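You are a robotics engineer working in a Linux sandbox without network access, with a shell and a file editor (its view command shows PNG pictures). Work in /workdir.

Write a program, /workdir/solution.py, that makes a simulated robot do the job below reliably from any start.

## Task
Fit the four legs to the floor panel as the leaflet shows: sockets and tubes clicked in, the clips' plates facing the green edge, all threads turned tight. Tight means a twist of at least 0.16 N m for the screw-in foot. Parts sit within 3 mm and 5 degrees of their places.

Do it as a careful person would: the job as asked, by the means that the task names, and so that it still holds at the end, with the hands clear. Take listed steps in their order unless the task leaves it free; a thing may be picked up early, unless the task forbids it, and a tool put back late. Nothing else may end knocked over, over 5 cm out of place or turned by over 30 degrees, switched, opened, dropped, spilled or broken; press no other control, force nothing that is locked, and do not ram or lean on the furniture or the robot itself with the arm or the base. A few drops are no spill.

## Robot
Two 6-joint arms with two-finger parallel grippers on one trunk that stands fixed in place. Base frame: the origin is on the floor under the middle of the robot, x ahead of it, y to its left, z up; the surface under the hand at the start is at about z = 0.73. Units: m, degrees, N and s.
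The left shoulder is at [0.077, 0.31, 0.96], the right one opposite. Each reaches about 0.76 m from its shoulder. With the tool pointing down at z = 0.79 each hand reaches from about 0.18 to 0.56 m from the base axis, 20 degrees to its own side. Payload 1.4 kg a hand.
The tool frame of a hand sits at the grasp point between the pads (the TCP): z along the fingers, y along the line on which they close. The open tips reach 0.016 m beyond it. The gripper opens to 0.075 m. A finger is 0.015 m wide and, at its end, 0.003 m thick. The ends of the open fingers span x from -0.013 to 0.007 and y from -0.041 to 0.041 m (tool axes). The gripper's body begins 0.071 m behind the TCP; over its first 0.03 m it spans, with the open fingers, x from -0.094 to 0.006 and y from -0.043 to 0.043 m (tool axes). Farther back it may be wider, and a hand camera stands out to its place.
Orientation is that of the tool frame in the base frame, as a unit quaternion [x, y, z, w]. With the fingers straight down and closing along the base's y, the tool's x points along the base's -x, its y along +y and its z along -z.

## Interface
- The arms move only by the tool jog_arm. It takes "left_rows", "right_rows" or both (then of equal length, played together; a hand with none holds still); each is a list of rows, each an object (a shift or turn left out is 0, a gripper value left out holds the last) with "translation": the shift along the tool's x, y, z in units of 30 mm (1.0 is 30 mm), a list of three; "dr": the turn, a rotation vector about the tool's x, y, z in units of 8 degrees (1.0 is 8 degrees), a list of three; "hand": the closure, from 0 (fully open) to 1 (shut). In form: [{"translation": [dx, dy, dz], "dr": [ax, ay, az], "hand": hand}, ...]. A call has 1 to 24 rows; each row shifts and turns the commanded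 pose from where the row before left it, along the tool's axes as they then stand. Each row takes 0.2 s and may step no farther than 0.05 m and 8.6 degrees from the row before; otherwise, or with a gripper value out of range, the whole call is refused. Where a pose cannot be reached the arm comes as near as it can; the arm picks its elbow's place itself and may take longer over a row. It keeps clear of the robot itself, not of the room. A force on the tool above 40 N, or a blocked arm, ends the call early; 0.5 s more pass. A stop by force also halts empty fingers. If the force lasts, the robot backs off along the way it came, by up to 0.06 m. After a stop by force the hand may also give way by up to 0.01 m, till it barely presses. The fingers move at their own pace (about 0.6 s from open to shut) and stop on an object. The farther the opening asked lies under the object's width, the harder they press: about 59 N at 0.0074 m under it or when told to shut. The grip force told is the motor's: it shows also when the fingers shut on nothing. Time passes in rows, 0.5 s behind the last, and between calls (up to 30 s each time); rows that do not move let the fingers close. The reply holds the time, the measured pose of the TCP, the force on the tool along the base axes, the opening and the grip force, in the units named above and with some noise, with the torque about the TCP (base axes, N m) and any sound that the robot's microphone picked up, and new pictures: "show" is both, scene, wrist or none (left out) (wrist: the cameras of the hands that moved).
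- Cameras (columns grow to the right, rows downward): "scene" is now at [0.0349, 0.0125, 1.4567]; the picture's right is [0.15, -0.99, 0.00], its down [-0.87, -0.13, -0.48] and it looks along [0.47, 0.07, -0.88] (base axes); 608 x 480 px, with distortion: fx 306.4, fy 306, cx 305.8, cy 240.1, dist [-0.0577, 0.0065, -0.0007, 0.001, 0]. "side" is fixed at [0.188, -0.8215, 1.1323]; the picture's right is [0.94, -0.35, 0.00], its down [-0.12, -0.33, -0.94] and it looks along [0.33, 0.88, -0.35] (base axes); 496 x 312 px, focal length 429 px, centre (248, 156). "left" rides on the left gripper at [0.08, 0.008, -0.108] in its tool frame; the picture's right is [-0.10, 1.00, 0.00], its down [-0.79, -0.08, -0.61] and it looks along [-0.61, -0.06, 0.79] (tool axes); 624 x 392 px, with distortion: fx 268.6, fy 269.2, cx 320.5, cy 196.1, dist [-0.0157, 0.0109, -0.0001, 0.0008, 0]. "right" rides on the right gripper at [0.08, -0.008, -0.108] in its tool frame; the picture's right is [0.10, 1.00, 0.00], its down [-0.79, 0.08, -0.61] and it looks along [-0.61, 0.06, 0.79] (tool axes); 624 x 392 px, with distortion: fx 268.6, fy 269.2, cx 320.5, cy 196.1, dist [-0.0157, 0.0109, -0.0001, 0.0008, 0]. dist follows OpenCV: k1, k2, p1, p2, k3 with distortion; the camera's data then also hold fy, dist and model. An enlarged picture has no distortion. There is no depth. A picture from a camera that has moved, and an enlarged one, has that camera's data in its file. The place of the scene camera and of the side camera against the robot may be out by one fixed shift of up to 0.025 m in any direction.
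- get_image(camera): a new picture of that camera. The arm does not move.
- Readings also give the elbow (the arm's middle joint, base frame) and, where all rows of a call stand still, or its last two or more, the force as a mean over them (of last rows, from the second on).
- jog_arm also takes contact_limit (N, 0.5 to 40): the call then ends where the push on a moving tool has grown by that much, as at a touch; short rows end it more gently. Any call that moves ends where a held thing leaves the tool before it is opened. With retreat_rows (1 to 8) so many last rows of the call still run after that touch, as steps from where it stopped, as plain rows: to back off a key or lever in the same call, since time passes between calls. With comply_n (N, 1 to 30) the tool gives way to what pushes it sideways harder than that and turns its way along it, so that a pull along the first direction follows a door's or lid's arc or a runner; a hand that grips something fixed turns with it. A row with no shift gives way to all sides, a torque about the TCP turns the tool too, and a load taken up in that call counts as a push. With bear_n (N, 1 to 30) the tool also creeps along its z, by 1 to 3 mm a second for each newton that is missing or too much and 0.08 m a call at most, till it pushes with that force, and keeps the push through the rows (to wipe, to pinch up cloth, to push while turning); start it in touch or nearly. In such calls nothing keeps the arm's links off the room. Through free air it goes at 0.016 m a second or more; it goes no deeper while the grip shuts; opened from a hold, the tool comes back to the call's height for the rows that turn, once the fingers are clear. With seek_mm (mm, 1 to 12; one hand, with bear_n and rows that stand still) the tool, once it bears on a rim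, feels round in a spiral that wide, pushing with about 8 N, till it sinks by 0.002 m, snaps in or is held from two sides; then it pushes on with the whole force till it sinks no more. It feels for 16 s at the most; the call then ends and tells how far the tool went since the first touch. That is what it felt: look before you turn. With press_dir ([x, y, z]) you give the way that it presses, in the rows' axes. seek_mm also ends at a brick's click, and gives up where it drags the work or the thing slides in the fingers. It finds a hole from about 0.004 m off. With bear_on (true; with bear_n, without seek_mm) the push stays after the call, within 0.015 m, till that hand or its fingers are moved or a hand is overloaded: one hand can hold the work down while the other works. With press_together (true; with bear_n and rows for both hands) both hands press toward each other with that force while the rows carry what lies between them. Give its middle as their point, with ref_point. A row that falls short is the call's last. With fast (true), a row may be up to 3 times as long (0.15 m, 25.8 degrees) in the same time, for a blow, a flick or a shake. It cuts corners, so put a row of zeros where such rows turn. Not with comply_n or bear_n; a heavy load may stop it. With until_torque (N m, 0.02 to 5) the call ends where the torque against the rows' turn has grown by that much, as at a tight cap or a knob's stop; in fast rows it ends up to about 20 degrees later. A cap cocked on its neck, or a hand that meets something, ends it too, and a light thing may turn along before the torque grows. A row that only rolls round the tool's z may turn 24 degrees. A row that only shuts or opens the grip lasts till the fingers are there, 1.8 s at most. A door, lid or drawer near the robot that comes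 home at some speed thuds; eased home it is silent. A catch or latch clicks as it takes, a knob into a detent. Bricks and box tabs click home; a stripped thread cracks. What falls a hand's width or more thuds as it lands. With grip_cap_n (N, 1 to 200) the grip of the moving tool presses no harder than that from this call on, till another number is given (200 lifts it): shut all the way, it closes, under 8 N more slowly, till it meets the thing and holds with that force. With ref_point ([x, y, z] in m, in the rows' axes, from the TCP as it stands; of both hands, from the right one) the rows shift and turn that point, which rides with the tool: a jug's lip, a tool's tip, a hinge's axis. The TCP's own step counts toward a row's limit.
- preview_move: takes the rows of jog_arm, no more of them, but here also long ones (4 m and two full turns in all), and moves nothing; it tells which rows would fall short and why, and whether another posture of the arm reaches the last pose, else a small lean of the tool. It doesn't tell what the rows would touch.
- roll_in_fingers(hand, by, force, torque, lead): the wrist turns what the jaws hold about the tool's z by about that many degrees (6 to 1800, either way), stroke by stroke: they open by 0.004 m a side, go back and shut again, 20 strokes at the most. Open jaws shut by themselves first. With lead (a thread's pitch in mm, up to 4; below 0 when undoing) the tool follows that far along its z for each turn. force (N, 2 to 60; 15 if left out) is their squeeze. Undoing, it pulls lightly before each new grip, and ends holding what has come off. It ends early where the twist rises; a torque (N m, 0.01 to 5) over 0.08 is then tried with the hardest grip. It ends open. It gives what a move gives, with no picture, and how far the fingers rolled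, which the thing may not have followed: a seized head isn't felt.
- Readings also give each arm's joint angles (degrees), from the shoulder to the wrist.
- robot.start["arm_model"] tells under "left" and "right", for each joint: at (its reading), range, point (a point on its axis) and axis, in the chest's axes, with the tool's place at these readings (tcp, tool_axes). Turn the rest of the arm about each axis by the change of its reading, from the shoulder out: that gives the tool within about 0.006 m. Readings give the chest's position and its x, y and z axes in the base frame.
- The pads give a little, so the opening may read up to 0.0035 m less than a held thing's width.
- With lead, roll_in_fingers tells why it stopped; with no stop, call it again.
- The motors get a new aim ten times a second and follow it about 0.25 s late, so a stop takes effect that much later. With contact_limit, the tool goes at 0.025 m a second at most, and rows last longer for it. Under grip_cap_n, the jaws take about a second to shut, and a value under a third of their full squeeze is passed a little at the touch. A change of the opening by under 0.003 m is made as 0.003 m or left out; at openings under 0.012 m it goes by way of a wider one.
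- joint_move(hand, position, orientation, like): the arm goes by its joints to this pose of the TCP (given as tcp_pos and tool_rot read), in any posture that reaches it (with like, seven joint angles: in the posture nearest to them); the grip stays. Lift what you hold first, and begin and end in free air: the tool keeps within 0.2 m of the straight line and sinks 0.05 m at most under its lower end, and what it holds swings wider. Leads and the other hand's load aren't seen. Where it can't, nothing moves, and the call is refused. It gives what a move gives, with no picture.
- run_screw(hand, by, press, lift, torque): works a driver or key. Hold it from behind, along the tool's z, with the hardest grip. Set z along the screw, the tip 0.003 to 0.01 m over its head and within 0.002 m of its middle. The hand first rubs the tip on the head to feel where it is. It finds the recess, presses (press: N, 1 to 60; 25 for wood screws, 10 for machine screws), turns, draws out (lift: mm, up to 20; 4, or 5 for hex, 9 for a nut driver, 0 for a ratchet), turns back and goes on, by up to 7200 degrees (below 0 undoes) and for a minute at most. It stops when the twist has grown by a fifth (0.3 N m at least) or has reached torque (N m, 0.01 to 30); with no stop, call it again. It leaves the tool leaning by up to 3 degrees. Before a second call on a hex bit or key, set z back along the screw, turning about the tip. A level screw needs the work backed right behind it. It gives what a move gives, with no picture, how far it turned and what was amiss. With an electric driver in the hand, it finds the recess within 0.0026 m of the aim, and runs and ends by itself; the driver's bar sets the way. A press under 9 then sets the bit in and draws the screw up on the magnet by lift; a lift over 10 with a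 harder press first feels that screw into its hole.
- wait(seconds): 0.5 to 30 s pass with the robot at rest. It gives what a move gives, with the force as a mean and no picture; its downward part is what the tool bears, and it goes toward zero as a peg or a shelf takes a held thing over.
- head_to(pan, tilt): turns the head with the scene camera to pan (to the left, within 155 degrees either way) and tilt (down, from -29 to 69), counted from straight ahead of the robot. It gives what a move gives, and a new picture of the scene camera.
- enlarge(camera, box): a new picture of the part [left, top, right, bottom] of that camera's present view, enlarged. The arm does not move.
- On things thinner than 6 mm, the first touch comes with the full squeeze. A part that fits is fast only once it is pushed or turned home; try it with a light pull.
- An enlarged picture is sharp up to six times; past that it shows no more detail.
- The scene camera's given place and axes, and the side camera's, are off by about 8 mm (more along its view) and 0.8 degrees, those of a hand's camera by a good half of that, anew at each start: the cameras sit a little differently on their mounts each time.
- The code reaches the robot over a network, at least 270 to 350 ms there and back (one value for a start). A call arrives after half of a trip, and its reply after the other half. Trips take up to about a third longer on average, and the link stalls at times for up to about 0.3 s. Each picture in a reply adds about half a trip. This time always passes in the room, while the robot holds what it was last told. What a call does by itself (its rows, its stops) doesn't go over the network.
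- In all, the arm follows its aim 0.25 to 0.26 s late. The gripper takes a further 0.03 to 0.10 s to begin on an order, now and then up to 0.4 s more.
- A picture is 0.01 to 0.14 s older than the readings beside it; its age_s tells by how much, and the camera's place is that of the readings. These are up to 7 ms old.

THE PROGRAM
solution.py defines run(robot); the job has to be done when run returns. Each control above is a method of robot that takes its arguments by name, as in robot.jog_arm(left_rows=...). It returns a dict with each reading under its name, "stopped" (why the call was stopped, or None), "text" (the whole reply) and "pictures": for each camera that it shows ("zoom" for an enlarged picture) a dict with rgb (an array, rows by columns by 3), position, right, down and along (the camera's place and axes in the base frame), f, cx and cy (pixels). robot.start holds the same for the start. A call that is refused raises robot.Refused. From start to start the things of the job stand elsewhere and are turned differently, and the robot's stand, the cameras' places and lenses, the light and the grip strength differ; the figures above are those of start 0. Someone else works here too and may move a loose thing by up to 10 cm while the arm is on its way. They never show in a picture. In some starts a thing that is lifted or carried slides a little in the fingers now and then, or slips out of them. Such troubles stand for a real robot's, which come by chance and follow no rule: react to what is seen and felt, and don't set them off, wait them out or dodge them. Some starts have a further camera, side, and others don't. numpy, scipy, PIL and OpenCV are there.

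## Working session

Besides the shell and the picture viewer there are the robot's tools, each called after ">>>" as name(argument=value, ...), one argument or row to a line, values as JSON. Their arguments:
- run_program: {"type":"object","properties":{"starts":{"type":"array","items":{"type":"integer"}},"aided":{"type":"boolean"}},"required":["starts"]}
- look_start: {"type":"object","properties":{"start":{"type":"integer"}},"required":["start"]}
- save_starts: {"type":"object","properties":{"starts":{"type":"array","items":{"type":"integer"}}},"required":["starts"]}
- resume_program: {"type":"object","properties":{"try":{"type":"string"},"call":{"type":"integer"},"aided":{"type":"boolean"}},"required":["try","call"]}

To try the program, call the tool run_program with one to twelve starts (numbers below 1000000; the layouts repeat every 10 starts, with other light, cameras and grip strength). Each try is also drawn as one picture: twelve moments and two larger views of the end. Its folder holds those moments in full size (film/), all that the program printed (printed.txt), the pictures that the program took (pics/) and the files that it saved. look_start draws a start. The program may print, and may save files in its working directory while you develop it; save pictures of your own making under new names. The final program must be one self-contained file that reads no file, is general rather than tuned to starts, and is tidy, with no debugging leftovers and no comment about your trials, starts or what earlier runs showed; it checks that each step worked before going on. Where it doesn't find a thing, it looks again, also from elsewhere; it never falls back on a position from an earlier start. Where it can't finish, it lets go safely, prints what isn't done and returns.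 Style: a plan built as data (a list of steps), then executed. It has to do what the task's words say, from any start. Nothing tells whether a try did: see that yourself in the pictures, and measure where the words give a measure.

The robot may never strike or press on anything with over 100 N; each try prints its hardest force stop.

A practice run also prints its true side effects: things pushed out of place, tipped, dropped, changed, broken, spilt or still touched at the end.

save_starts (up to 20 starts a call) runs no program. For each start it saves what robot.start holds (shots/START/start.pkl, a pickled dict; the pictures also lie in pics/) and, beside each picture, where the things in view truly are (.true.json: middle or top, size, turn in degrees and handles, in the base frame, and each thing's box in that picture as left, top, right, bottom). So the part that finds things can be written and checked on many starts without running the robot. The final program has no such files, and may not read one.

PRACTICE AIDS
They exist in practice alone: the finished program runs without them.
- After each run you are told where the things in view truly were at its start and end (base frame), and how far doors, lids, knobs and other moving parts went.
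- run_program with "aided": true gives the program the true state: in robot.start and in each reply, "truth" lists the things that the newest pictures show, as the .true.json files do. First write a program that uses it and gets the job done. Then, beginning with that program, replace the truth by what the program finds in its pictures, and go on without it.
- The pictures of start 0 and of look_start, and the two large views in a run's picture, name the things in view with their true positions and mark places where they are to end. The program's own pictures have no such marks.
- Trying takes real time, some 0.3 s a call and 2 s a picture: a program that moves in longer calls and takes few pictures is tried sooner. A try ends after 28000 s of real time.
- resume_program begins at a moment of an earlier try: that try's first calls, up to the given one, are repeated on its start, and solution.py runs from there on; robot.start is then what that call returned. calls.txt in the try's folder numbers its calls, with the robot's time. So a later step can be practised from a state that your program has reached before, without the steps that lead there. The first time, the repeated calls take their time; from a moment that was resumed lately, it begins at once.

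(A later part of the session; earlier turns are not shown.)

```bash
cd /workdir && cat src/g_plan.py exp/dbg.py exp/common.py lg.sh t.py
```

```text
# --------------------------------------------------------------------------------------
# Choosing grasps, and resting places where one grasp cannot do it all
# --------------------------------------------------------------------------------------

STAND_OFF = 0.048                                   # the hand looks at a part from this far back
HOVER = 0.018                                       # and at a leg with the part this far above it
MOST_DEFLECTION = 20 * DEG                          # of a joint, in a short push
MOVE_COST = 10.0
ENTRIES = [(room * MM, shift(0, aside * MM, -short * MM), cost) for room, aside, short, cost in (
    (7, 0, 0, 0), (4, 0, 0, 1), (4, 0, 4, 1.8), (4, 3, 0, 2), (4, -3, 0, 2), (4, 7, 0, 4), (4, -7, 0, 4))]


@dataclass
class Grasp:
    """The tool's pose in a part's frame. On a round part it may be spun about the part's axis."""
    tool: np.ndarray
    width: float
    cost: float = 0.0
    seats: bool = True                              # whether the part can be put on its leg with it

    @property
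    def lean(self):
        """From along the part's axis; above zero the hand's camera sees the part's side."""
        return np.arctan2(-self.tool[2, 0], -self.tool[2, 2])


def grasps_of(kind, *groups):
    """The grasps at each (place in mm, width, cost, seats, leans, azimuths) in which the hand clears the part."""
    shape, grasps = SHAPES[kind], []
    for place, width, cost, seats, leans, azimuths in groups:
        for lean, azimuth in itertools.product(leans, azimuths):
            tool = pose(tool_axes(azimuth * DEG, lean * DEG), np.array(place) * MM) @ shift(*-PAD)
            spread_out, shut = hand_balls((width + 14) * MM), hand_balls(width * MM)
            way_in = np.array([tool @ shift(0, 0, -back) for back in np.linspace(0, STAND_OFF, 13)])
            if ((shape.distance(apply(way_in, spread_out[:, :3])) - spread_out[:, 3]).min() > 0.8 * MM
                    and (shape.distance(apply(tool, shut[:, :3])) - shut[:, 3]).min() > -0.8 * MM):
                grasps.append(Grasp(tool, width * MM, cost, seats))
    return grasps


ALL_LEANS = [*range(-170, -60, 10), *range(-60, 60, 5), *range(60, 181, 10)]
RING_AZIMUTHS = [base + turn for base in (0, 180) for turn in (0, -20, 20, -38, 38)]
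GRASPS = {
    "socket": grasps_of("socket", ((0, 0, 20), 41, 0, True, ALL_LEANS, [0]), ((0, 0, 2), 56, 3, False, ALL_LEANS, [0])),
    "tube": grasps_of("tube", *(((0, 0, z), 32, cost, z > 40, ALL_LEANS, [0])
                                for z, cost in ((20, 0.3), (34, 0.2), (48, 0.2), (62, 0.1), (77, 0), (85, 0.5)))),
    "foot": grasps_of("foot", *(((0, 0, z), width, cost, z > 0, ALL_LEANS, [0])
                                for z, width, cost in ((9, 46.5, 0), (2, 46.5, 0.3), (14, 46.5, 0.3), (-16, 19.4, 0.5)))),
    "clip": grasps_of("clip", ((0, 0, 15), 41.6, 0, True, (-10, 0, 10), RING_AZIMUTHS),
                      ((0, 0, 17), 41.6, 0.2, True, (-35, -22, 22, 32, 40, 46), RING_AZIMUTHS),
                      ((0, 0, 9), 41.6, 1, False, range(-130, 131, 20), (0, 180)),
                      *(((-7.5, y, 17), 53, 2, False, (-110, -90, -70, -35, -20, 0, 20, 32, 40, 46, 70, 90, 110), (90, -90))
                        for y in (-12, 12))),
}


def spins_of(kind, step):
    return pose(rot(np.arange(0, 360, step)[:, None] * DEG * EZ)) if SHAPES[kind].round else np.eye(4)[None]


def torque_per_newton(side, q):
    """The joint torques that press straight down at the TCP."""
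    return -jacobian(side, q)[..., 2, :]


def firmest_push(side, q):
    return MOST_DEFLECTION / abs(torque_per_newton(side, q) / STIFFNESS).max(-1)


def weigh_entries(bench, arm, tools, width, part, lift, slack=0.0):
    """For each tool pose, the cost of getting the fingers there and away again, and the entry that does it best.

    An entry is the room left for each finger and an offset of the hand. A loose part may be taken less deeply or
    off its middle, and a lying tube rolls aside. With slack, the hand may come that much closer to things.
    """
    loose = part is not None and part.state == "loose"
    count = 7 if loose and part.kind == "tube" and abs(part.pose[2, 2]) < 0.3 else 5 if loose else 2
    costs, chosen = np.full(len(tools), np.inf), np.zeros(len(tools), int)
    unsettled = np.arange(len(tools))
    for number, (room, offset, cost) in enumerate(ENTRIES[:count]):
        unsettled = unsettled[costs[unsettled] > cost + 0.3]
        if len(unsettled):
            at = tools[unsettled] @ offset
            way = [at @ shift(0, 0, -back) for back in (0, 0.018, STAND_OFF)] + [shift(0, 0, up) @ at for up in (lift / 2, lift)]
            q, joint_room = arm.model.joints(np.array(way))
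            centres, radii = arm.balls(q, width + 2 * room, loaded=False)
            gap = bench.gap(centres, radii + np.clip(0.3 * radii - 0.5 * MM, 0, 5 * MM), [part], 0.008).min(0)
            joint_room = joint_room.min(0)
            reached = joint_room > (0 if slack else 2 * DEG)
            cramped = np.maximum(1.25 - gap / (4 * MM), 0) ** 2 + np.maximum(1.25 - joint_room / (8 * DEG), 0) ** 2
            total = np.where(reached & (gap > 0.7 * MM - slack), cost + 3 * cramped, np.inf)
            chosen[unsettled[total < costs[unsettled]]] = number
            costs[unsettled] = np.minimum(costs[unsettled], total)
            unsettled = unsettled[reached & (gap > -0.012)]
    return costs, chosen


class Options:
    """What it costs each arm to take or leave a part at one pose, with each grasp and spin.

    The costs start out hopeful; check() adds what it takes to keep clear of the things round about.
    """

    def __init__(self, bench, kind, place, grasps, arms, part=None, seated=False, step=15):
        self.bench, self.place, self.grasps, self.arms, self.part = bench, place, grasps, arms, part
        self.lift = 0.0 if seated and part else SEATS[kind].depth + HOVER if seated else 0.04
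        tools = (place @ spins_of(kind, step))[None] @ np.array([grasp.tool for grasp in grasps])[:, None]
        lean = angle(tools[..., :3, 2], -EZ)
        extremes = np.array([[89, 0, -122], [-76, 0, -84], [-3, 10, 0], [-3, -10, 0]]) * MM
        lowest = (apply(tools, extremes)[..., 2] - [0.02, 0.02, 0, 0]).min(-1)
        usable = (lean < 80 * DEG) & (lowest > TABLE_TOP + 0.003)
        own = np.array([grasp.cost for grasp in grasps])[:, None] + (3 if seated else 1.2) * (lean / (45 * DEG)) ** 2
        if seated:
            usable &= np.array([grasp.seats for grasp in grasps])[:, None]
            own += np.array([2.0 * (-58 * DEG < grasp.lean < -18 * DEG) for grasp in grasps])[:, None]
        self.tools, self.costs = tools, np.full((len(arms),) + lean.shape, np.inf)
        for costs, arm in zip(self.costs, arms):
            q, room = arm.model.joints(tools[usable])
            cost = np.where(room > 3.5 * DEG, own[usable] + 3 * np.maximum(1 - room / (16 * DEG), 0) ** 2, np.inf)
            cost += 0.5 * (q[:, 5] / 1.5) ** 2 + 0.5 * q[:, 4] ** 2
            if seated and kind in ("socket", "tube"):
                reached = np.isfinite(cost)
                cost[reached] += np.clip((40 - firmest_push(arm.side, q[reached])) / 3, 0, 20 if part else 5)
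            costs[usable] = cost
        self.cost = self.costs.min(-1)
        self.checked = ~np.isfinite(self.cost)

    def check(self, a, g):
        if not self.checked[a, g]:
            costs = self.costs[a, g]
            spins = np.flatnonzero(np.isfinite(costs))
            costs[spins] += weigh_entries(self.bench, self.arms[a], self.tools[g, spins], self.grasps[g].width, self.part, self.lift)[0]
            self.cost[a, g], self.checked[a, g] = costs.min(), True

    def best(self, bias=0.0):
        """The arm, grasp and tool pose that cost least, with a bias for each."""
        while True:
            total = self.costs + bias
            a, g, spin = np.unravel_index(total.argmin(), total.shape)
            if not np.isfinite(total[a, g, spin]):
                raise Trouble("the hand has no room for that grasp")
            if self.checked[a, g]:
                return self.arms[a], self.grasps[g], self.tools[g, spin]
            self.check(a, g)


def resting_places(bench, kind, lying):
    """Poses, spread over the flat and free places of the board and the panel, at which a part can be set down."""
    shape = SHAPES[kind]
    reach = 0.055 if lying and kind == "tube" else 0.034 if lying or kind == "clip" else 0.02
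    places = corners(np.arange(-0.15, 0.171, 0.02), np.arange(-0.42, 0.421, 0.02), [0])
    under = ground(places[:, None] + np.concatenate([circle(r, 0, 20) for r in (reach, reach / 2, 0)]), bench.panel, holes=True)
    round_about = ground(places[:, None] + circle(max(reach, 0.035) + 0.01, 0), bench.panel)
    places[:, 2] = under[:, -1]
    places = places[(np.ptp(under, axis=1) == 0) & (round_about.max(1) <= places[:, 2])]
    free = bench.gap(places[:, None] + EZ * 0.025, np.zeros(1), (), 0.1, woodwork=False)
    merit = np.where(free > shape.radius * (lying or kind != "tube") + 0.025, free + 2 * (places[:, 2] - BOARD_TOP), -np.inf)
    if kind == "clip":
        axes = spun(EY * -90, 6) if lying else spun(EX * 0, 8)
    else:
        axes = tilted(({"socket": 109, "tube": 90, "foot": 93}[kind], 8)) if lying else tilted((0, 1))
    poses = []
    for _ in range(12 if len(axes) > 1 else 30):
        if not np.isfinite(merit.max(initial=-np.inf)):
            break
        place = places[merit.argmax()]
        merit[norm(places - place, axis=1) < (0.09 if len(axes) > 1 else 0.05)] = -np.inf
        poses += [pose(R, place - R @ shape.middle * [1, 1, 0] - EZ * (shape.points @ R[2]).min()) for R in axes]
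    return poses


@dataclass
class Move:
    part: Part
    arm: Arm
    grasp: Grasp
    place: np.ndarray                               # where it is set down on the way; None: it goes to its leg
    cost: float


def cheapest_chain(sources, stations, goal, bias, direct):
    """The first move of the cheapest way, by up to three moves, from a source over stations to the goal."""
    stops, count = sources + stations + [goal], len(sources)
    table = np.array([stop.cost.ravel() for stop in stops], np.float32) + np.float32(bias / 2)
    hops = np.array([(table + row).min(1) for row in table]) + MOVE_COST
    hops[:, :count] = np.inf
    np.fill_diagonal(hops, np.inf)
    hops[:count, -1] += 0 if direct else np.inf
    while True:
        to_go, onward = np.append(np.full(len(stops) - 1, np.inf), 0), []
        for _ in range(3):
            onward.append((hops + to_go).argmin(1))
            to_go = np.append((hops + to_go).min(1)[:-1], 0)
        chain_ = [int(to_go[:count].argmin())]
        if not np.isfinite(to_go[chain_[0]]):
            return None
        while chain_[-1] < len(stops) - 1:
            chain_.append(onward.pop()[chain_[-1]])
        ways = [np.unravel_index((table[i] + table[j]).argmin(), goal.cost.shape) for i, j in zip(chain_, chain_[1:])]
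        doubtful = [(i, way) for way, *ends in zip(ways, chain_, chain_[1:]) for i in ends if not stops[i].checked[way]]
        if not doubtful:
            first, second, (a, g) = stops[chain_[0]], stops[chain_[1]], ways[0]
            return Move(first.part, goal.arms[a], goal.grasps[g], None if second is goal else second.place, to_go[chain_[0]])
        for i, way in doubtful:
            stops[i].check(*way)
        for i in {i for i, _ in doubtful}:
            table[i] = stops[i].cost.ravel() + bias / 2
            least = (table + table[i]).min(1) + MOVE_COST
            hops[i], hops[:, i] = (np.where(np.isfinite(line), least, np.inf) for line in (hops[i], hops[:, i]))


def plan_move(cell, parts, leg, dither=0.0, now=None, then=None):
    """The next move that brings one of these parts, all of one kind, toward the leg; None where there is no way.

    With a bench as it will be then, the part is only set down where it can wait. Dither varies the choice.
    """
    kind, arms, now = parts[0].kind, list(cell.arms.values()), now or cell.bench
    bench, grasps = then or now, GRASPS[kind]
    bias = cell.random.uniform(0, dither, len(arms) * len(grasps))
    sources = [Options(now, kind, part.pose, grasps, arms, part, step=10) for part in parts]
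    for source in sources:
        source.costs += cell.random.uniform(0, dither)
        source.cost = source.costs.min(-1)
    goal = Options(bench, kind, bench.seat(kind, leg), grasps, arms, seated=True)
    stations, move = [], cheapest_chain(sources, [], goal, bias, not then)
    for lying, good_enough in ((False, 2.3 * MOVE_COST), (True, 3.8 * MOVE_COST)):
        if move is None or move.cost > good_enough + dither:
            stations += [Options(bench, kind, place, grasps, arms, step=20) for place in resting_places(bench, kind, lying)]
            move = cheapest_chain(sources, stations, goal, bias, not then)
    return move


def plan_making_room(cell):
    """A move that takes a part from where the legs, once they stand, would keep the hands from it."""
    bench = cell.bench
    for part in bench.parts:
        if part.state == "loose" and norm(part.middle[:2] - LEG_PLACES, axis=1).min() < 0.2:
            then = bench.ahead(part.kind)
            if plan_move(cell, [part], LAST_LEG, now=then) is None:
                move = plan_move(cell, [part], LAST_LEG, then=then)
                if move:
                    return move
    return None


def plan_next(cell, kind, leg, dither):
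    """The next move toward having a part of this kind on the leg, if need be one that clears a neighbour away."""
    bench, parts = cell.bench, cell.bench.loose(kind)
    if not parts:
        raise Trouble(f"no loose {kind} is to be seen")
    in_the_way = [part for part in parts if bench.on_panel(part)]
    move = (in_the_way and plan_move(cell, in_the_way, leg, dither)) or plan_move(cell, parts, leg, dither)
    places = np.array([part.middle for part in parts] + [bench.seat(kind, leg)[:3, 3]])
    apart = {other: norm(other.middle - places, axis=1).min() for other in bench.parts
             if other.state == "loose" and other.kind != kind and not other.shifted}
    for other in sorted(apart, key=apart.get):
        if move is None and apart[other] < 0.16:
            move = plan_move(cell, [other], LAST_LEG, dither, then=bench.ahead(other.kind))
    if move is None:
        raise Trouble(f"no {kind} can be brought to leg {leg + 1}")
    return move


def plan_rest(cell, arm):
    """The nearest place at which the held part can be set down as it lies in the fingers."""
    kind, grasp = arm.held.kind, Grasp(inverse(arm.grip), arm.width)
    for lying in (False, True):
        for place in sorted(resting_places(cell.bench, kind, lying), key=lambda T: norm(T[:3, 3] - arm.tool[:3, 3])):
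            with contextlib.suppress(Trouble):
                Options(cell.bench, kind, place, [grasp], [arm]).best()
                return place
    raise Trouble(f"there is no place to set the {kind} down")


def plan_strokes(cell, foot):
< truncated lines 276-278 >
... = (-np.inf,)
    for arm, grasp in itertools.product(cell.arms.values(), GRASPS["foot"]):
        if grasp.cost == 0 and -11 * DEG < grasp.lean < 51 * DEG:
            tools = seat @ spins_of("foot", 5) @ grasp.tool
            q, room = arm.model.joints(np.array([tools, shift(0, 0, -0.01) @ tools, tools @ shift(0, 0, -0.03)]))
            good = (room[:2].min(0) > 7 * DEG) & (room[2] > 2 * DEG) & (q[0, :, 2] > 30 * DEG)
            if good.any():
                centres, radii = arm.balls(q[1, good], grasp.width + 0.018, loaded=False)
                good[good] = cell.bench.gap(centres, radii, [foot], 0.012) > 4 * MM
            for first in np.flatnonzero(good):
                length = int(np.append(np.roll(good, -first)[:25], False).argmin()) - 1
                spanned = np.roll(q[0], -first, 0)[:length + 1]
                merit = length * step - 2 * abs(grasp.lean) - 0.2 * abs(spanned[:, 5]).max()
                if length * step > 20 * DEG and merit > best[0]:
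                    best = (merit, arm, grasp, (first + length) * step, first * step)
    if len(best) == 1:
        raise Trouble(f"no hand has room to turn the foot of leg {foot.leg + 1}")
    return best[1:]


PANELS={0:(.476,.11),1:(.476,-.04),2:(.526,.06),3:(.476,.11),4:(.426,.06),5:(.426,.01),6:(.476,.11),7:(.476,-.09),8:(.476,.01),9:(.426,.11)}
ORIGIN=np.array([PANELS[START%10][0]-.001,PANELS[START%10][1],0])
KINDS={'leg socket':'socket','leg tube':'tube','plinth clip':'clip','screw-in foot':'foot'}
G=globals(); REC=None; LOG=None; LAST={}; RESUME=None; STOP_AFTER=None; MOST_TROUBLES=99; CELL=None
def six(d): return '(%s|%s)'%(' '.join('%.1f'%x for x in d[:3]*1e3),' '.join('%.1f'%x for x in d[3:]/DEG))
def mm(p): return '('+' '.join('%.1f'%(x*1e3) for x in p)+')'
def dg(p): return '('+' '.join('%.1f'%(x/DEG) for x in p)+')'
def log(*a): print('%4d %4.0f'%(REC.n,REC.t),*a,file=LOG,flush=True)
def overlay(view,shape,T,im=None):
    if im is None:
        im=(255*np.minimum(view.rgb/255.,1)**.6).astype(np.uint8); im[view.hidden>0]=im[view.hidden>0]*[1,.8,1]
    P,t,K=shape.edges(apply(inverse(T),view.eye)); uv=view.project(apply(T,P)); ok=view.shows(uv)
    for (u,v),k in zip(uv[ok],K[ok]): cv2.circle(im,(int(u*8),int(v*8)),6,[(255,0,0),(0,255,0),(255,255,0),(255,0,255)][k],-1,cv2.LINE_AA,3)
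    return im
def dump(name,im): os.makedirs('dbg',exist_ok=True); cv2.imwrite('dbg/%04d_%s.jpg'%(REC.n,name),im[...,::-1],[cv2.IMWRITE_JPEG_QUALITY,88])
def vs_truth(kind,T):
    t=[t for t in REC.truth or [] if KINDS.get(t['name'])==kind]
    if not t: return ''
    m=apply(T,SHAPES[kind].middle); t=min(t,key=lambda t:norm(np.array(t['centre'])-ORIGIN-m))
    return 'ERR%s tilt %.1f/%s'%(mm(m-t['centre']+ORIGIN),angle(T[:3,2],EZ)/DEG,t.get('tilt'))+(' yaw %.1f/%s'%(np.arctan2(T[1,0],T[0,0])/DEG,t['yaw']+90) if kind=='clip' else '')
def hook(owner,name):
    def deco(f):
        old=G[name] if owner is None else getattr(owner,name)
        def new(*a,**k): return f(old,*a,**k)
        G.__setitem__(name,new) if owner is None else setattr(owner,name,new)
    return deco
@hook(None,'fit')
def _(old,shape,view,*a,**k):
    r=old(shape,view,*a,**k); LAST.setdefault('fits',[]).append((view,r)); LAST['fits']=LAST['fits'][-60:]; return r
@hook(None,'locate_camera')
def _(old,view,*a,**k):
    r=old(view,*a,**k); LAST['loc']=(view,r); LAST['nloc']=LAST.get('nloc',0)+1; return r
@hook(Cell,'fix')
def _(old,c,arm,leg=None):
    LAST['nloc']=0; c.wrist_view(arm); before=arm.model.camera(arm.q); ok=old(c,arm,leg); v,(panel,cov,e1,e2)=LAST['loc']
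    log('    fix',arm.side[0],'OK' if ok else 'FAILED','x%d'%LAST['nloc'],'%.2f/%d %.2f/%d'%(e1.support,len(e1.hit),e2.support,len(e2.hit)),'surprise',six(mismatch(before,v.camera,arm.tool[:3,3])),'sd',mm(np.sqrt(np.diag(cov)[:3])),'panel',mm(panel[:2,3]),'%.1f'%(np.arctan2(panel[1,0],panel[0,0])/DEG))
    if not ok or LAST['nloc']>1: dump('fix',overlay(v,PANEL_EDGES,panel,overlay(v,FIXTURE_EDGES,np.eye(4))))
    return ok
@hook(Cell,'fix_mount')
def _(old,c,arm):
    ok=old(c,arm); log('    mount',ok,'%.2f'%max(r.edges.support for v,r in LAST['fits'][-3:]),six(arm.model.x[12:])); return ok
def shares(e): return 'sup %.2f/%d o%.2f c%.2f'%(e.support,len(e.hit),e.share(OUTLINE),e.share(CREASE,STRIPE))
@hook(Cell,'sight')
def _(old,c,arm,part):
    LAST['fits']=[]; local=arm.model.local; before=part.pose; ok=old(c,arm,part); v,r=next(((v,r) for v,r in LAST['fits'] if r.pose is part.pose),LAST['fits'][0])
    log('    sight',part.kind,ok,'x%d'%len(LAST['fits']),shares(r.edges),'slide %.1f'%(1e3*norm((arm.model.local@inverse(local))[:3,3])),'moved',six(mismatch(before,part.pose,part.middle)),vs_truth(part.kind,part.pose))
    REC.note('sight',kind=part.kind,before=before,pose=part.pose,camera=v.camera,hidden=np.packbits(v.hidden))
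    dump('sight',overlay(v,part.shape,r.pose if part.pose is before else part.pose)); return ok
@hook(Cell,'look_in_hand')
def _(old,c,arm):
    LAST['fits']=[]; before=arm.grip; part=arm.held
    try: return old(c,arm)
    finally:
        if LAST['fits']:
            v,r=next(((v,r) for v,r in LAST['fits'] if r.pose is arm.grip),LAST['fits'][0])
            log('    hand',part.kind,'x%d'%len(LAST['fits']),shares(r.edges),'moved',six(mismatch(before,arm.grip,PAD)),'sd',six(np.sqrt(np.diag(r.covariance))),'w',arm.width,vs_truth(part.kind,arm.tool@arm.grip))
            REC.note('hand',kind=part.kind,before=before,pose=arm.grip,camera=v.camera,hidden=np.packbits(v.hidden)); dump('hand',overlay(v,part.shape,r.pose))
@hook(Arm,'settle')
def _(old,arm,*a,**k):
    n=REC.n; e=old(arm,*a,**k)
    if 'above' in k or e>2*MM: log('    settle %.1f in %d'%(e*1e3,REC.n-n),'q3 %.0f'%(arm.q[2]/DEG))
    return e
@hook(Arm,'bear')
def _(old,arm,T,point,force):
    old(arm,T,point,force); log('    bear %.0f'%force,'off',mm(apply(arm.tool,point)-apply(T,point)),'turn %.1f'%(norm(between(T,arm.tool)[3:])/DEG),'F',arm.reply[arm.side+'_wrist_force'],arm.reply.get('heard',''))
@hook(Arm,'push')
def _(old,arm,point,forces):
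    old(arm,point,forces)
    if arm.reply.get('heard'): log('    push %.0f'%max(forces),arm.reply.get('heard',''))
    LAST['push']=max(LAST.get('push',0),max(forces))
@hook(None,'press_home')
def _(old,arm):
    LAST['push']=0
    try: old(arm)
    finally: log('  pressed',arm.held.kind,'to %.0f'%LAST['push'],'clicked',arm.clicked,'firmest %.0f'%firmest_push(arm.side,arm.q))
@hook(Arm,'grasp')
def _(old,arm,opening,force=200):
    off=between(arm.wanted,arm.tool); old(arm,opening,force)
    if opening==0 and force==200: log('    shut w',arm.width,'off',six(off))
@hook(Arm,'send')
def _(old,arm,*a,**k):
    old(arm,*a,**k)
    if 'screw' in LAST and arm.opening==0 and len(a)==1:
        f=sys._getframe(3).f_locals
        if 'along' in f: LAST['screw'].append('%d:%.2f'%((f['foot'].turned+f['step'])/DEG,(STIFFNESS*(arm.goal-arm.q))@f['along']))
    if arm.reply.get('heard') and 'snap' not in str(arm.reply['heard']): log('    HEARD',arm.reply['heard'])
@hook(None,'screw_in')
def _(old,*a,**k):
    LAST['screw']=[]
    try: old(*a,**k)
    finally: log('  twists',' '.join(LAST.pop('screw')))
@hook(None,'plan_strokes')
def _(old,*a):
    r=old(*a); log('  strokes',r[0].side,'lean %d'%round(r[1].lean/DEG),'%d'%round((r[2]-r[3])/DEG)); return r
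@hook(None,'take')
def _(old,c,arm,part,grasp):
    log('  take',part.kind,mm(part.middle),'t%d'%round(angle(part.pose[:3,2],EZ)/DEG),arm.side,'h%d lean %d'%(round(apply(grasp.tool,PAD)[2]*1e3),round(grasp.lean/DEG)))
    ok=old(c,arm,part,grasp)
    if not ok: log('  REPLAN')
    return ok
@hook(None,'carry_out')
def _(old,c,m,leg):
    log('  move cost %.0f'%m.cost,'to leg' if m.place is None else 'to '+mm(m.place[:3,3])+' t%d'%round(angle(m.place[:3,2],EZ)/DEG)); return old(c,m,leg)
@hook(Cell,'head_view')
def _(old,c,pan,tilt):
    try: v=old(c,pan,tilt); LAST['head']=v.copy(); return v
    finally:
        v,(panel,cov,e1,e2)=LAST['loc']; log('    head',pan,tilt,'%.2f/%d %.2f/%d'%(e1.support,len(e1.hit),e2.support,len(e2.hit)),'panel',mm(panel[:2,3]),'%.1f'%(np.arctan2(panel[1,0],panel[0,0])/DEG))
@hook(Finder,'seated')
def _(old,f,kind,seat):
    g=old(f,kind,seat); log('    seated',kind,mm(seat[:2,3]),'%.2f'%g.score,six(mismatch(seat,g.pose,seat[:3,3]))); return g
@hook(Finder,'search')
def _(old,f,*a):
    gs=old(f,*a); log('    found',' '.join('%s%.2f'%(g.kind[0],g.score) for g in gs)); return gs
@hook(Cell,'search')
def _(old,c,view,*a):
    v=view.copy(); old(c,view,*a); im=overlay(v,PANEL_EDGES,c.bench.panel)
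    for p in c.bench.parts: im=overlay(v,p.shape,p.pose,im)
    dump('search',cv2.resize(im,None,fx=min(1,1500/im.shape[1]),fy=min(1,1500/im.shape[1]),interpolation=cv2.INTER_AREA)); log('    missing',{k:c.bench.missing(k) for k in SEATS if c.bench.missing(k)})
@hook(None,'recover')
def _(old,c):
    e=sys.exc_info()[1]
    if e is not None: LAST['troubles']=LAST.get('troubles',0)+1; log('TROUBLE',repr(e),' < '.join(f.name for f in traceback.extract_tb(e.__traceback__)[::-1] if f.name not in('_','new')))
    old(c)
@hook(None,'clear_hand')
def _(old,c,arm):
    try: old(c,arm)
    except Exception as e: log('TROUBLE in clear_hand',repr(e)); raise
class Enough(BaseException): pass
def plain(c):
    parts=c.bench.parts
    return {'n':REC.n,'parts':[dict(vars(p)) for p in parts],'bench':dict(vars(c.bench),parts=None),'head':c.head_frame,'random':c.random,
      'arms':{s:(dict(vars(a),robot=None,model=None,picture=None,reply=dict(a.reply,pictures={}),held=parts.index(a.held) if a.held in parts else None),dict(vars(a.model))) for s,a in c.arms.items()}}
def restore(run,n):
    d=pickle.load(open('/workdir/runs/%s/ck/%d.pkl'%(run,n),'rb')); REC.n=n
    c=Cell.__new__(Cell); c.robot=REC; c.arms={}; parts=[Part(**p) for p in d['parts']]; c.head_frame=d['head']; c.random=d['random']
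    for s,(a,m) in d['arms'].items():
        A=Arm.__new__(Arm); A.__dict__.update(a); A.robot=REC; A.model=Calibration.__new__(Calibration); A.model.__dict__.update(m); A.held=None if a['held'] is None else parts[a['held']]; c.arms[s]=A
    c.bench=Bench.__new__(Bench); c.bench.__dict__.update(d['bench']); c.bench.parts=parts
    return c
@hook(None,'make_plan')
def _(old):
    plan=old()
    def wrapped(i,step,action):
        def f(c,*a,**k):
            if STOP_AFTER is not None and i>STOP_AFTER or LAST.get('troubles',0)>=MOST_TROUBLES: raise Enough()
            if c.bench and i: os.makedirs('ck',exist_ok=True); pickle.dump(plain(c),open('ck/%d.pkl'%REC.n,'wb'))
            log('STEP',i,step.text,'cpu %.0f'%time.process_time()); action(c,*a,**k)
        return f
    for i,step in enumerate(plan): step.action=wrapped(i,step,step.action)
    if RESUME: plan[0].passed=True; plan[5].passed=CELL.bench.on_leg('tube',0) is not None
    return plan
_run=run
def run(robot):
    global REC,LOG,CELL,Cell
    REC=Rec(robot); LOG=open('log.txt','w')
    if RESUME:
        CELL=restore(*RESUME); Real=Cell; Cell=lambda robot:CELL
    try: _run(REC)
    except Enough: pass
    except Exception: log('CRASH',traceback.format_exc()); raise
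    finally:
        log('END cpu %.0f'%time.process_time()); print('calls',REC.n,'time %.0f'%REC.t,'cpu %.0f'%time.process_time())
import pickle, time, os, sys, traceback, re
np.set_printoptions(precision=4,suppress=True,linewidth=200)
START=int(os.getcwd().split('start')[-1]) if 'start' in os.getcwd() else 0
class Rec:
    """dev recorder"""
    def __init__(s, robot):
        s._r=robot; s.Refused=robot.Refused; s.start=robot.start; s.f=open('log.pkl','wb'); s.n=0; s.t=0; s.truth=None; s.last=None; s.pics={}
        s._save('start',{},robot.start)
    def _save(s,name,k,r):
        r=dict(r); s.t=r.get('time',s.t); s.last=r
        if r.get('truth') and r.get('pictures'): s.truth=r['truth']
        if not r.get('stopped'): r.pop('text',None)
        r['pictures']={c:dict(p,rgb=cv2.imencode('.jpg',p['rgb'],[cv2.IMWRITE_JPEG_QUALITY,95])[1]) for c,p in r.get('pictures',{}).items()}
        pickle.dump((s.n,name,k,r),s.f); s.f.flush()
    def note(s,tag,**k):
        pickle.dump((s.n,'note',{'tag':tag},dict(k,pictures={})),s.f); s.f.flush()
    def __getattr__(s,name):
        def f(**k):
            s.n+=1
            r=getattr(s._r,name)(**k); s._save(name,k,r); return r
        return f
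#!/bin/bash
# lg.sh run [from to] : with a range, everything; else only the notable lines
f=/workdir/runs/$1/log.txt
if [ -n "$2" ]; then awk -v a=$2 -v b=$3 '$1>=a && $1<=b' $f | sed -E 's/ sd \([^)]*\)//; s/  +/ /g' | cut -c1-190
else python3 - $f <<'P'
import sys,re
for l in open(sys.argv[1]):
    keep=re.search('STEP|TROUBLE|FAILED|REPLAN|HEARD|take|False|CRASH|twists|strokes|END|missing {.+}|pressed|^[A-Z ] *[A-Za-z]',l) and 'missing {}' not in l
    m=re.search(r'ERR\(([^)]*)\)',l)
    if m and max(abs(float(x)) for x in m.group(1).split())>4: keep=True
    m=re.search(r'settle ([0-9.]+)',l)
    if m and float(m.group(1))>3: keep=True
    m=re.search(r'bear 4 off \(\S+ \S+ (\S+)\)',l)
    if m and float(m.group(1))>3.5: keep=True
    m=re.search(r'hand \w+ x(\d+) sup ([0-9.]+)',l)
    if m and (int(m.group(1))>1 or float(m.group(2))<.7): keep=True
    if keep:
        l=re.sub(r' sd \([^)]*\)','',l.rstrip()); l=re.sub(r'STEP (\d+) .* cpu',r'STEP \1 cpu',l); print(re.sub('  +',' ',l)[:230])
P
fi
from dev import *
src('a','b','c','d','e')
def replay(run,ck,side,off=0):
    d=pickle.load(open('runs/%s/ck/%d.pkl'%ck,'rb')); a=d['arms'][side][0]; T=forward(side,a['aim']); aim=a['aim']; drag=np.zeros(6); out=[]
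    A=Arm.__new__(Arm); A.side=side; A.lag=a['lag']
    for n,nm,k,r in load(run,False):
        if n<=ck[1] or nm in('note','start'): continue
        if nm=='joint_move' and k['hand']==side: T=pose(Rotation.from_quat(k['orientation']).as_matrix(),k['position']); aim=solve_joints(side,T)[0]
        if nm=='jog_arm' and side+'_rows' in k:
            before=aim
            for row in k[side+'_rows']:
                T=nudged(T,np.concatenate([np.array(row['translation'])*.03,np.array(row['dr'])*8*DEG])); new=solve_joints(side,T)[0]
                drag=np.clip(drag+(new-aim)/(.3*DEG),-1,1); aim=new
            A._read(r); A.drag=drag; out.append((n,aim-A._lead(A.q),A.q,A.width,row['hand'],aim-before))
    return out
def weights(side,q,sF=3,sM=.25,sn=(.25,1,.7,.05,.05,.03)):
    J=jacobian(side,q); S=np.diag(np.array([sF,sF,sF*1.3,sM,sM,10])**2)
    return -np.linalg.solve(J.T@S@J+np.diag(np.array(sn)**2),J.T@S[:,5])
if __name__=='__main__':
  for run,ck,side,lo,hi in (('019_start7',('018_start7',395),'right',425,660),('018_start7',('018_start7',463),'left',495,538),('018_start7',('018_start7',538),'right',570,692),('018_start7',('018_start7',692),'left',725,785)):
    line=[]; print(run,ck)
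    for n,goal,q,w,hand,moved in replay(run,ck,side):
        if lo<n<hi:
            if hand>.9 and abs(moved).max()>.5*DEG: line.append('%3d'%round(100*weights(side,q)@(STIFFNESS*(goal-q))))
            elif hand<.9 and line: print('  ',n,' '.join(line)); line=[]
```

```bash
cd /workdir && grep -n "^def \|^class \|^    def " src/c_vision.py && sed -n '/^class Edges/,/^def locate_camera/p' src/c_vision.py
```

```text
5:def stated_camera(picture):
10:def spread(metres, degrees):
15:def sample(image, pixels):
21:class View:
24:    def __init__(self, picture, camera):
34:    def eye(self):
37:    def project(self, points):
49:    def ray(self, pixels):
54:    def on_level(self, pixel, z):
58:    def copy(self, **changes):
64:    def shrunk(self, scale):
68:    def cropped(self, corner, size):
72:    def shows(self, pixels, border=3):
77:    def paint(self, mask, pieces, margin=0):
85:    def hide(self, pieces, margin=3):
88:    def warmth(self, blur=1.0):
93:def find_edges(view, shape, points, tangents, kinds, reach):
124:class Edges:
127:    def __init__(self, view, shape, T, reach, in_pixels=False):
143:    def rows(self, pivot):
147:    def share(self, *kinds):
153:    def support(self):
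158:class Fit:
164:def turned_about(T, pivot, step):
169:def mismatch(A, B, pivot):
175:def robust_step(rows, error, covariance, drift):
185:def fit(shape, view, T, covariance, reaches, pivot=None, in_pixels=False, expected=None):
204:def fit_widely(shape, view, T, covariance, pivot, steps):
216:def locate_camera(view, panel, pivot, covariance, play, reaches, landmarks=()):
238:def search_board(view):
254:def shown_ground(view, panel, border):
262:def search_camera(view, panel, pivot, metres, degrees):
280:def search_panel(view):
295:def tilted(*tilts):
300:def spun(tip, count):
318:def stitched(overview, pictures, focal=1400.0):
335:def rested(shape, T, eye, panel):
345:class Guess:
353:def grain_of(view):
361:class Finder:
365:    def __init__(self, view, panel):
390:    def _mask(self, pieces, margin=0):
393:    def score(self, shape, found):
401:    def claim(self, shape, T):
408:    def _cover(self, kind, seed):
424:    def _align(self, guess):
438:    def refine(self, guess, reaches=(2, 1.5)):
448:    def seated(self, kind, seat):
456:    def _explain(self, seed):
471:    def search(self, hints=()):
class Edges:
    """A shape's edges at pose T, measured against a view. The reach is in metres at the edge, or in pixels."""

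    def __init__(self, view, shape, T, reach, in_pixels=False):
        points, tangents, kinds = shape.edges(apply(inverse(T), view.eye))
        points, tangents = apply(T, points), tangents @ T[:3, :3].T
        shown = view.shows(view.project(points))
        points, tangents, self.kinds = points[shown], tangents[shown], kinds[shown]
        self.points, self.slope, self.error, self.hit = points, points, np.zeros(0), np.zeros(0, bool)
        if len(points):
            pixel = np.maximum((points - view.eye) @ view.camera[:3, 2], 0.02) / view.focal[0]
            window = np.full(len(points), float(reach)) if in_pixels else np.maximum(reach / pixel, 2.0)
            pixels, normals, found, contrast = find_edges(view, shape, points, tangents, self.kinds, window)
            slope = np.stack([np.sum((view.project(points + 1e-5 * e) - pixels) * normals, 1) for e in np.eye(3)], 1) / 1e-5
            noise = np.maximum(window / 5, 0.35) * np.where(self.kinds == CREASE, 1.6, 1.0)
            good = contrast > 0.07
            self.points, self.slope, self.error = points[good], (slope / noise[:, None])[good], (found / noise)[good]
            self.hit = good & (abs(found) < np.maximum(1.0, 0 if in_pixels else 0.7 * MM / pixel))

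    def rows(self, pivot):
        """How each error changes with a shift of the pivot and a turn about it."""
        return np.concatenate([self.slope, np.cross(self.points - pivot, self.slope)], 1)

    def share(self, *kinds):
        """The share of the edge points of these kinds that lie on an edge in the picture."""
        chosen = np.isin(self.kinds, kinds)
        return self.hit[chosen].sum() / (chosen.sum() + 2)

    @property
    def support(self):
        return self.share(OUTLINE, CREASE, STRIPE, WOOD_EDGE)


@dataclass
class Fit:
    pose: np.ndarray
    covariance: np.ndarray                          # of a shift of the pivot and a turn about it
    edges: Edges


def turned_about(T, pivot, step):
    R = rot(step[3:])
    return pose(R, pivot + step[:3] - R @ pivot) @ T


def mismatch(A, B, pivot):
    """The shift of the pivot and the turn about it that carry pose A to pose B."""
    D = B @ inverse(A)
    return np.concatenate([(D[..., :3, :3] @ pivot[..., None])[..., 0] + D[..., :3, 3] - pivot, rotvec(D[..., :3, :3])], -1)


def robust_step(rows, error, covariance, drift):
    """The step that best removes the errors, heeding few of the large ones, and its covariance."""
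    prior, step = np.linalg.inv(covariance), np.zeros(len(drift))
    for softness in (3.0, 2.0, 1.5, 1.0, 1.0):
        weight = 0.25 / (1 + ((error - rows @ step) / softness) ** 2)
        information = (rows.T * weight) @ rows + prior
        step = np.linalg.solve(information, (rows.T * weight) @ error - prior @ drift)
    return step, np.linalg.inv(information)


def fit(shape, view, T, covariance, reaches, pivot=None, in_pixels=False, expected=None):
    """Moves a shape from pose T till its edges lie on those in the view, narrowing the search through the reaches.

    The covariance tells how far the shape may be from the expected pose (T, if none is given).
    """
    expected = T if expected is None else expected
    anchor = shape.middle if pivot is None else apply(inverse(expected), pivot)
    for reach in reaches:
        edges, centre = Edges(view, shape, T, reach, in_pixels), apply(T, anchor)
        step, doubt = robust_step(edges.rows(centre), edges.error, covariance, mismatch(expected, T, apply(expected, anchor)))
        T = turned_about(T, centre, step)
    if shape.round:
        T = pose(swing(expected[:3, 2], T[:3, 2]) @ expected[:3, :3], T[:3, 3])
    return Fit(T, doubt, edges)


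CLOSE_REACHES = np.array([4, 2.5, 1.5, 1, 0.7]) * MM


def fit_widely(shape, view, T, covariance, pivot, steps):
    """Fits a part seen from close by; where that is poor, also from each of the steps away from pose T."""
    found = fit(shape, view, T, covariance, CLOSE_REACHES, pivot)
    if found.edges.support > 0.7:
        return found
    starts = [turned_about(T, pivot, np.array(step)) for step in steps]
    starts.sort(key=lambda start: -fit(shape, view, start, covariance, CLOSE_REACHES[:2], pivot).edges.support)
    others = [fit(shape, view, start, 2 * covariance, np.append(4 * MM, CLOSE_REACHES), pivot) for start in starts[:4]]
    best = max(others, key=lambda other: other.edges.support)
    return best if best.edges.support > found.edges.support + 0.08 else found


def locate_camera(view, panel, pivot, covariance, play, reaches, landmarks=()):
```

```bash
cd /workdir && ./lg.sh 018_start7 785 900 | head -60; cat ed.py mk.sh
```

```text
 785 1653 twists 59:0.08 179:0.09 299:0.02 419:0.04 539:-0.02 659:0.01 779:-0.04 895:-0.08 899:-0.05 913:-0.07 927:-0.04 941:-0.05 955:-0.05 969:-0.00 983:-0.02 997:-0.00 1011:0.02 1019:0.01
 785 1653 STEP 16 park the hands and inspect the work cpu 10
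 797 1660 head 0 58 0.74/609 0.98/101 panel (-1.6 -0.2) -0.7
 797 1660 seated foot (-65.4 100.6) 0.81 (-1.5 -0.1 -6.6|0.0 -1.2 0.0)
 797 1660 seated foot (-67.9 -99.4) 0.78 (-1.0 0.1 -7.7|-0.3 -1.0 -0.0)
 797 1660 seated foot (84.6 98.7) 0.83 (-0.0 0.2 -5.2|0.1 -0.9 -0.0)
 797 1660 seated foot (82.1 -101.3) 0.85 (-0.8 0.3 -5.8|-0.1 -0.8 -0.0)
 797 1660 seated clip (-65.4 100.6) 0.96 (0.1 0.7 -0.5|0.3 0.9 1.2)
 797 1660 seated clip (-67.9 -99.4) 0.93 (0.4 -1.0 0.8|0.2 0.6 -17.9)
 797 1660 found 
 797 1660 missing {}
 797 1660 STEP 10 slide a clip onto leg 3, its plate toward the green edge cpu 13
 797 1660 take clip (-74.5 -98.0 792.9) t1 right h17 lean -35
 799 1676 fix r OK x1 0.96/70 0.93/42 surprise (1.9 -0.9 -0.2|-0.1 -0.3 0.0) panel (-1.3 0.1) -0.7
 800 1676 sight clip False x20 sup 0.00/0 o0.00 c0.00 slide 0.0 moved (0.0 0.0 -0.0|0.0 0.0 0.0) ERR(-1.2 0.4 0.9) tilt 0.6/0 yaw -18.6/-18.0
 800 1676 TROUBLE Trouble('the clip is not on leg 3 as it should be') stand_off < take < take_on_leg < slide_on < f < execute
 814 1687 head 0 58 0.74/609 0.98/101 panel (-1.6 -0.2) -0.7
 814 1687 seated foot (-65.4 100.6) 0.80 (-1.5 -0.1 -6.6|0.0 -1.2 0.0)
 814 1687 seated foot (-67.9 -99.4) 0.79 (-1.5 0.4 -6.7|-0.2 -0.9 -0.0)
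 814 1687 seated foot (84.6 98.7) 0.83 (-0.0 0.3 -5.2|0.1 -1.0 0.0)
 814 1687 seated foot (82.1 -101.3) 0.85 (-0.3 0.1 -6.5|-0.0 -0.8 -0.0)
 814 1687 seated clip (-65.4 100.6) 0.95 (0.1 0.7 -0.5|0.3 0.9 1.2)
 814 1687 seated clip (-67.9 -99.4) 0.94 (0.3 -0.9 0.8|0.2 0.6 -17.9)
 814 1687 found 
 814 1687 missing {}
 814 1687 STEP 10 slide a clip onto leg 3, its plate toward the green edge cpu 17
 814 1687 take clip (-74.5 -98.0 792.9) t1 right h17 lean -35
 816 1703 fix r OK x1 0.93/70 0.95/41 surprise (1.8 -0.7 0.0|-0.1 -0.3 0.0) panel (-1.2 0.1) -0.8
 817 1703 sight clip True x20 sup 0.60/3 o0.60 c0.00 slide 0.0 moved (0.5 0.6 -6.0|-1.0 -0.8 0.1) ERR(-0.7 1.1 -5.1) tilt 0.8/0 yaw -18.6/-18.0
 820 1709 settle 3.6 in 2 q3 77
 822 1712 settle 5.8 in 1 q3 82
 823 1714 shut w 0.0394 off (5.9 -5.1 -4.4|-0.1 1.6 1.1)
 825 1715 hand clip x50 sup 0.16/42 o0.19 c0.07 moved (-0.0 0.0 0.0|0.0 0.0 0.0) w 0.0394 ERR(-0.9 -1.5 -8.4) tilt 1.6/3 yaw -19.0/-28.0
 825 1715 TROUBLE Trouble('the clip is not to be made out in the fingers') look_in_hand < slide_on < f < execute
 840 1730 head 0 58 0.75/609 0.98/101 panel (-1.7 -0.3) -0.7
 840 1730 seated foot (-65.4 100.5) 0.80 (-1.5 -0.1 -6.6|0.0 -1.2 0.0)
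 840 1730 seated foot (-67.9 -99.4) 0.79 (-1.5 0.4 -6.6|-0.4 -0.5 0.0)
 840 1730 seated foot (84.5 98.7) 0.84 (-0.0 0.3 -5.2|0.1 -1.0 0.0)
 840 1730 seated foot (82.0 -101.3) 0.85 (0.2 -0.1 -7.1|-0.1 -0.7 -0.0)
 840 1730 seated clip (-65.4 100.5) 0.95 (0.2 0.7 -0.5|0.3 0.9 1.1)
 840 1730 seated clip (-67.9 -99.4) 0.96 (0.4 -0.1 0.3|0.3 0.5 -28.9)
 840 1730 found 
 840 1730 missing {}
 840 1730 STEP 10 slide a clip onto leg 3, its plate toward the green edge cpu 22
 840 1730 take clip (-74.0 -95.9 792.4) t1 right h17 lean -35
 842 1747 fix r OK x1 0.96/55 0.96/43 surprise (0.8 -0.4 0.1|-0.1 -0.4 0.0) panel (-1.4 -0.0) -0.8
 843 1747 sight clip False x20 sup 0.00/0 o0.00 c0.00 slide 0.0 moved (0.0 -0.0 -0.0|0.0 0.0 0.0) ERR(-0.8 0.4 0.4) tilt 0.6/0 yaw -29.7/-30.0
 843 1747 TROUBLE Trouble('the clip is not on leg 3 as it should be') stand_off < take < take_on_leg < slide_on < f < execute
 857 1759 head 0 58 0.75/609 0.98/101 panel (-1.7 -0.3) -0.7
 857 1759 seated foot (-65.4 100.5) 0.80 (-1.5 -0.1 -6.6|0.0 -1.2 0.0)
 857 1759 seated foot (-67.9 -99.5) 0.82 (-1.5 0.4 -6.8|-0.3 -1.0 -0.0)
 857 1759 seated foot (84.6 98.6) 0.83 (-0.0 0.2 -5.2|0.1 -1.0 -0.0)
 857 1759 seated foot (82.0 -101.4) 0.85 (-0.3 0.1 -6.4|-0.1 -0.7 -0.0)
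 857 1759 seated clip (-65.4 100.5) 0.96 (0.2 0.7 -0.5|0.3 0.9 1.1)
 857 1759 seated clip (-67.9 -99.5) 0.96 (0.4 -0.1 0.3|0.3 0.5 -28.9)
 857 1759 found 
 857 1759 missing {}
 857 1759 TROUBLE Enough() f < execute < run
 857 1759 END cpu 26
import glob
def rep(f,old,new,count=1):
    p=glob.glob('/workdir/src/%s_*.py'%f)[0] if len(f)==1 else '/workdir/'+f
    s=open(p).read()
    assert s.count(old)>=1,('NOT FOUND',f,old)
    assert count is None or s.count(old)==count,('COUNT',s.count(old),f,old)
    open(p,'w').write(s.replace(old,new))
#!/bin/bash
# mk.sh expfile... : build solution.py from src + dev helpers
cd /workdir; cat src/*.py exp/common.py exp/dbg.py "$@" > solution.py; python -m py_compile solution.py
```

```bash
cd /workdir && cat runs/01[678]*/log.txt | grep -oE "(sight|hand) (clip|foot|tube|socket) .*sup [0-9.]+/[0-9]+" | sed -E 's/(True|False) //; s/x[0-9]+ sup //; s/\// /' | awk '{k=$1" "$2; a[k]=a[k]" "$4"("$3")"} END{for(k in a) print k, substr(a[k],1,420)}'; sed -n '/^def plan_strokes/,+4p' src/g_plan.py
```

```text
sight foot  0.87(sup) 0.82(sup) 0.76(sup) 0.87(sup) 0.82(sup) 0.89(sup) 0.86(sup) 0.76(sup) 0.82(sup) 135(0.88) 123(0.90) 131(0.95) 109(0.93) 121(0.78) 121(0.89) 137(0.94) 126(0.73)
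hand foot  94(0.93) 94(0.86) 89(0.87) 89(0.89) 93(0.89) 84(0.86) 92(0.89) 93(0.85) 92(0.70) 107(0.91) 106(0.87) 93(0.95) 94(0.92) 89(0.86) 89(0.90) 108(0.90) 107(0.88)
hand socket  110(0.96) 112(0.96) 113(0.89) 113(0.97) 110(0.96) 113(0.98) 114(0.97) 114(0.98) 94(0.98) 94(0.97) 122(0.87) 123(0.88) 111(0.93) 112(0.96) 111(0.90) 112(0.97) 107(0.96) 107(0.98) 125(0.97) 125(0.97) 120(0.89) 121(0.93) 110(0.82) 109(0.96) 102(0.98) 102(0.97) 121(0.94) 122(0.96) 109(0.95) 109(0.94) 101(0.93) 101(0.97) 99(0.97) 100(0.98) 121(0.93) 121(0.95) 120(0.91) 120(0.87) 125(0.94) 125(0.95) 103(0.96) 104(0.98)
sight clip  0.78(sup) 0.83(sup) 0.69(sup) 0.19(sup) 0.76(sup) 0.87(sup) 0.83(sup) 0.59(sup) 0.78(sup) 0.91(sup) 0.89(sup) 0.89(sup) 126(0.97) 109(0.98) 111(0.94) 112(0.96) 120(0.85) 137(0.95) 116(0.98) 0(0.00) 3(0.60) 0(0.00)
hand tube  109(0.87) 109(0.94) 90(0.71) 107(0.89) 107(0.87) 92(0.74) 96(0.73) 85(0.98) 88(0.80) 85(0.93) 86(0.91) 38(0.72) 40(0.71) 75(0.86) 75(0.86) 92(0.96) 91(0.84) 87(0.94) 87(0.92) 89(0.93) 86(0.90) 77(0.92) 76(0.95) 129(0.94) 125(0.76) 130(0.89) 128(0.91) 98(0.96) 112(0.94) 118(0.88) 103(0.83) 103(0.82) 68(0.76) 104(0.94) 104(0.93) 90(0.78) 90(0.83) 90(0.74) 89(0.74) 103(0.95) 104(0.94) 112(0.96) 111(0.97) 82(0.94) 83(0.
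hand clip  102(0.84) 102(0.86) 96(0.85) 93(0.95) 93(0.96) 100(0.75) 91(0.97) 89(0.98) 78(0.97) 100(0.95) 95(0.97) 95(0.96) 42(0.16)
sight socket  0.92(sup) 0.95(sup) 0.95(sup) 0.95(sup) 0.95(sup) 0.93(sup) 0.97(sup) 0.92(sup) 0.81(sup) 0.92(sup) 0.90(sup) 0.92(sup) 0.91(sup) 0.92(sup) 0.97(sup) 0.95(sup) 0.89(sup) 0.90(sup) 0.92(sup) 0.92(sup)
sight tube  0.67(sup) 0.89(sup) 0.83(sup) 0.31(sup) 0.75(sup) 0.80(sup) 0.78(sup) 0.80(sup) 0.93(sup) 0.93(sup) 0.95(sup) 0.75(sup) 0.81(sup) 0.80(sup) 0.88(sup) 0.64(sup) 0.82(sup) 0.87(sup) 0.78(sup) 0.82(sup) 0.78(sup) 0.78(sup) 0.82(sup) 0.75(sup) 0.81(sup) 0.84(sup) 0.95(sup) 0.79(sup) 0.91(sup)
def plan_strokes(cell, foot):
    """The arm and grasp with which a foot on its leg is best turned, and the spins at which a stroke begins and ends."""
    step, seat = 5 * DEG, cell.bench.seat("foot", foot.leg)
    best = (-np.inf,)
    for arm, grasp in itertools.product(cell.arms.values(), GRASPS["foot"]):
```

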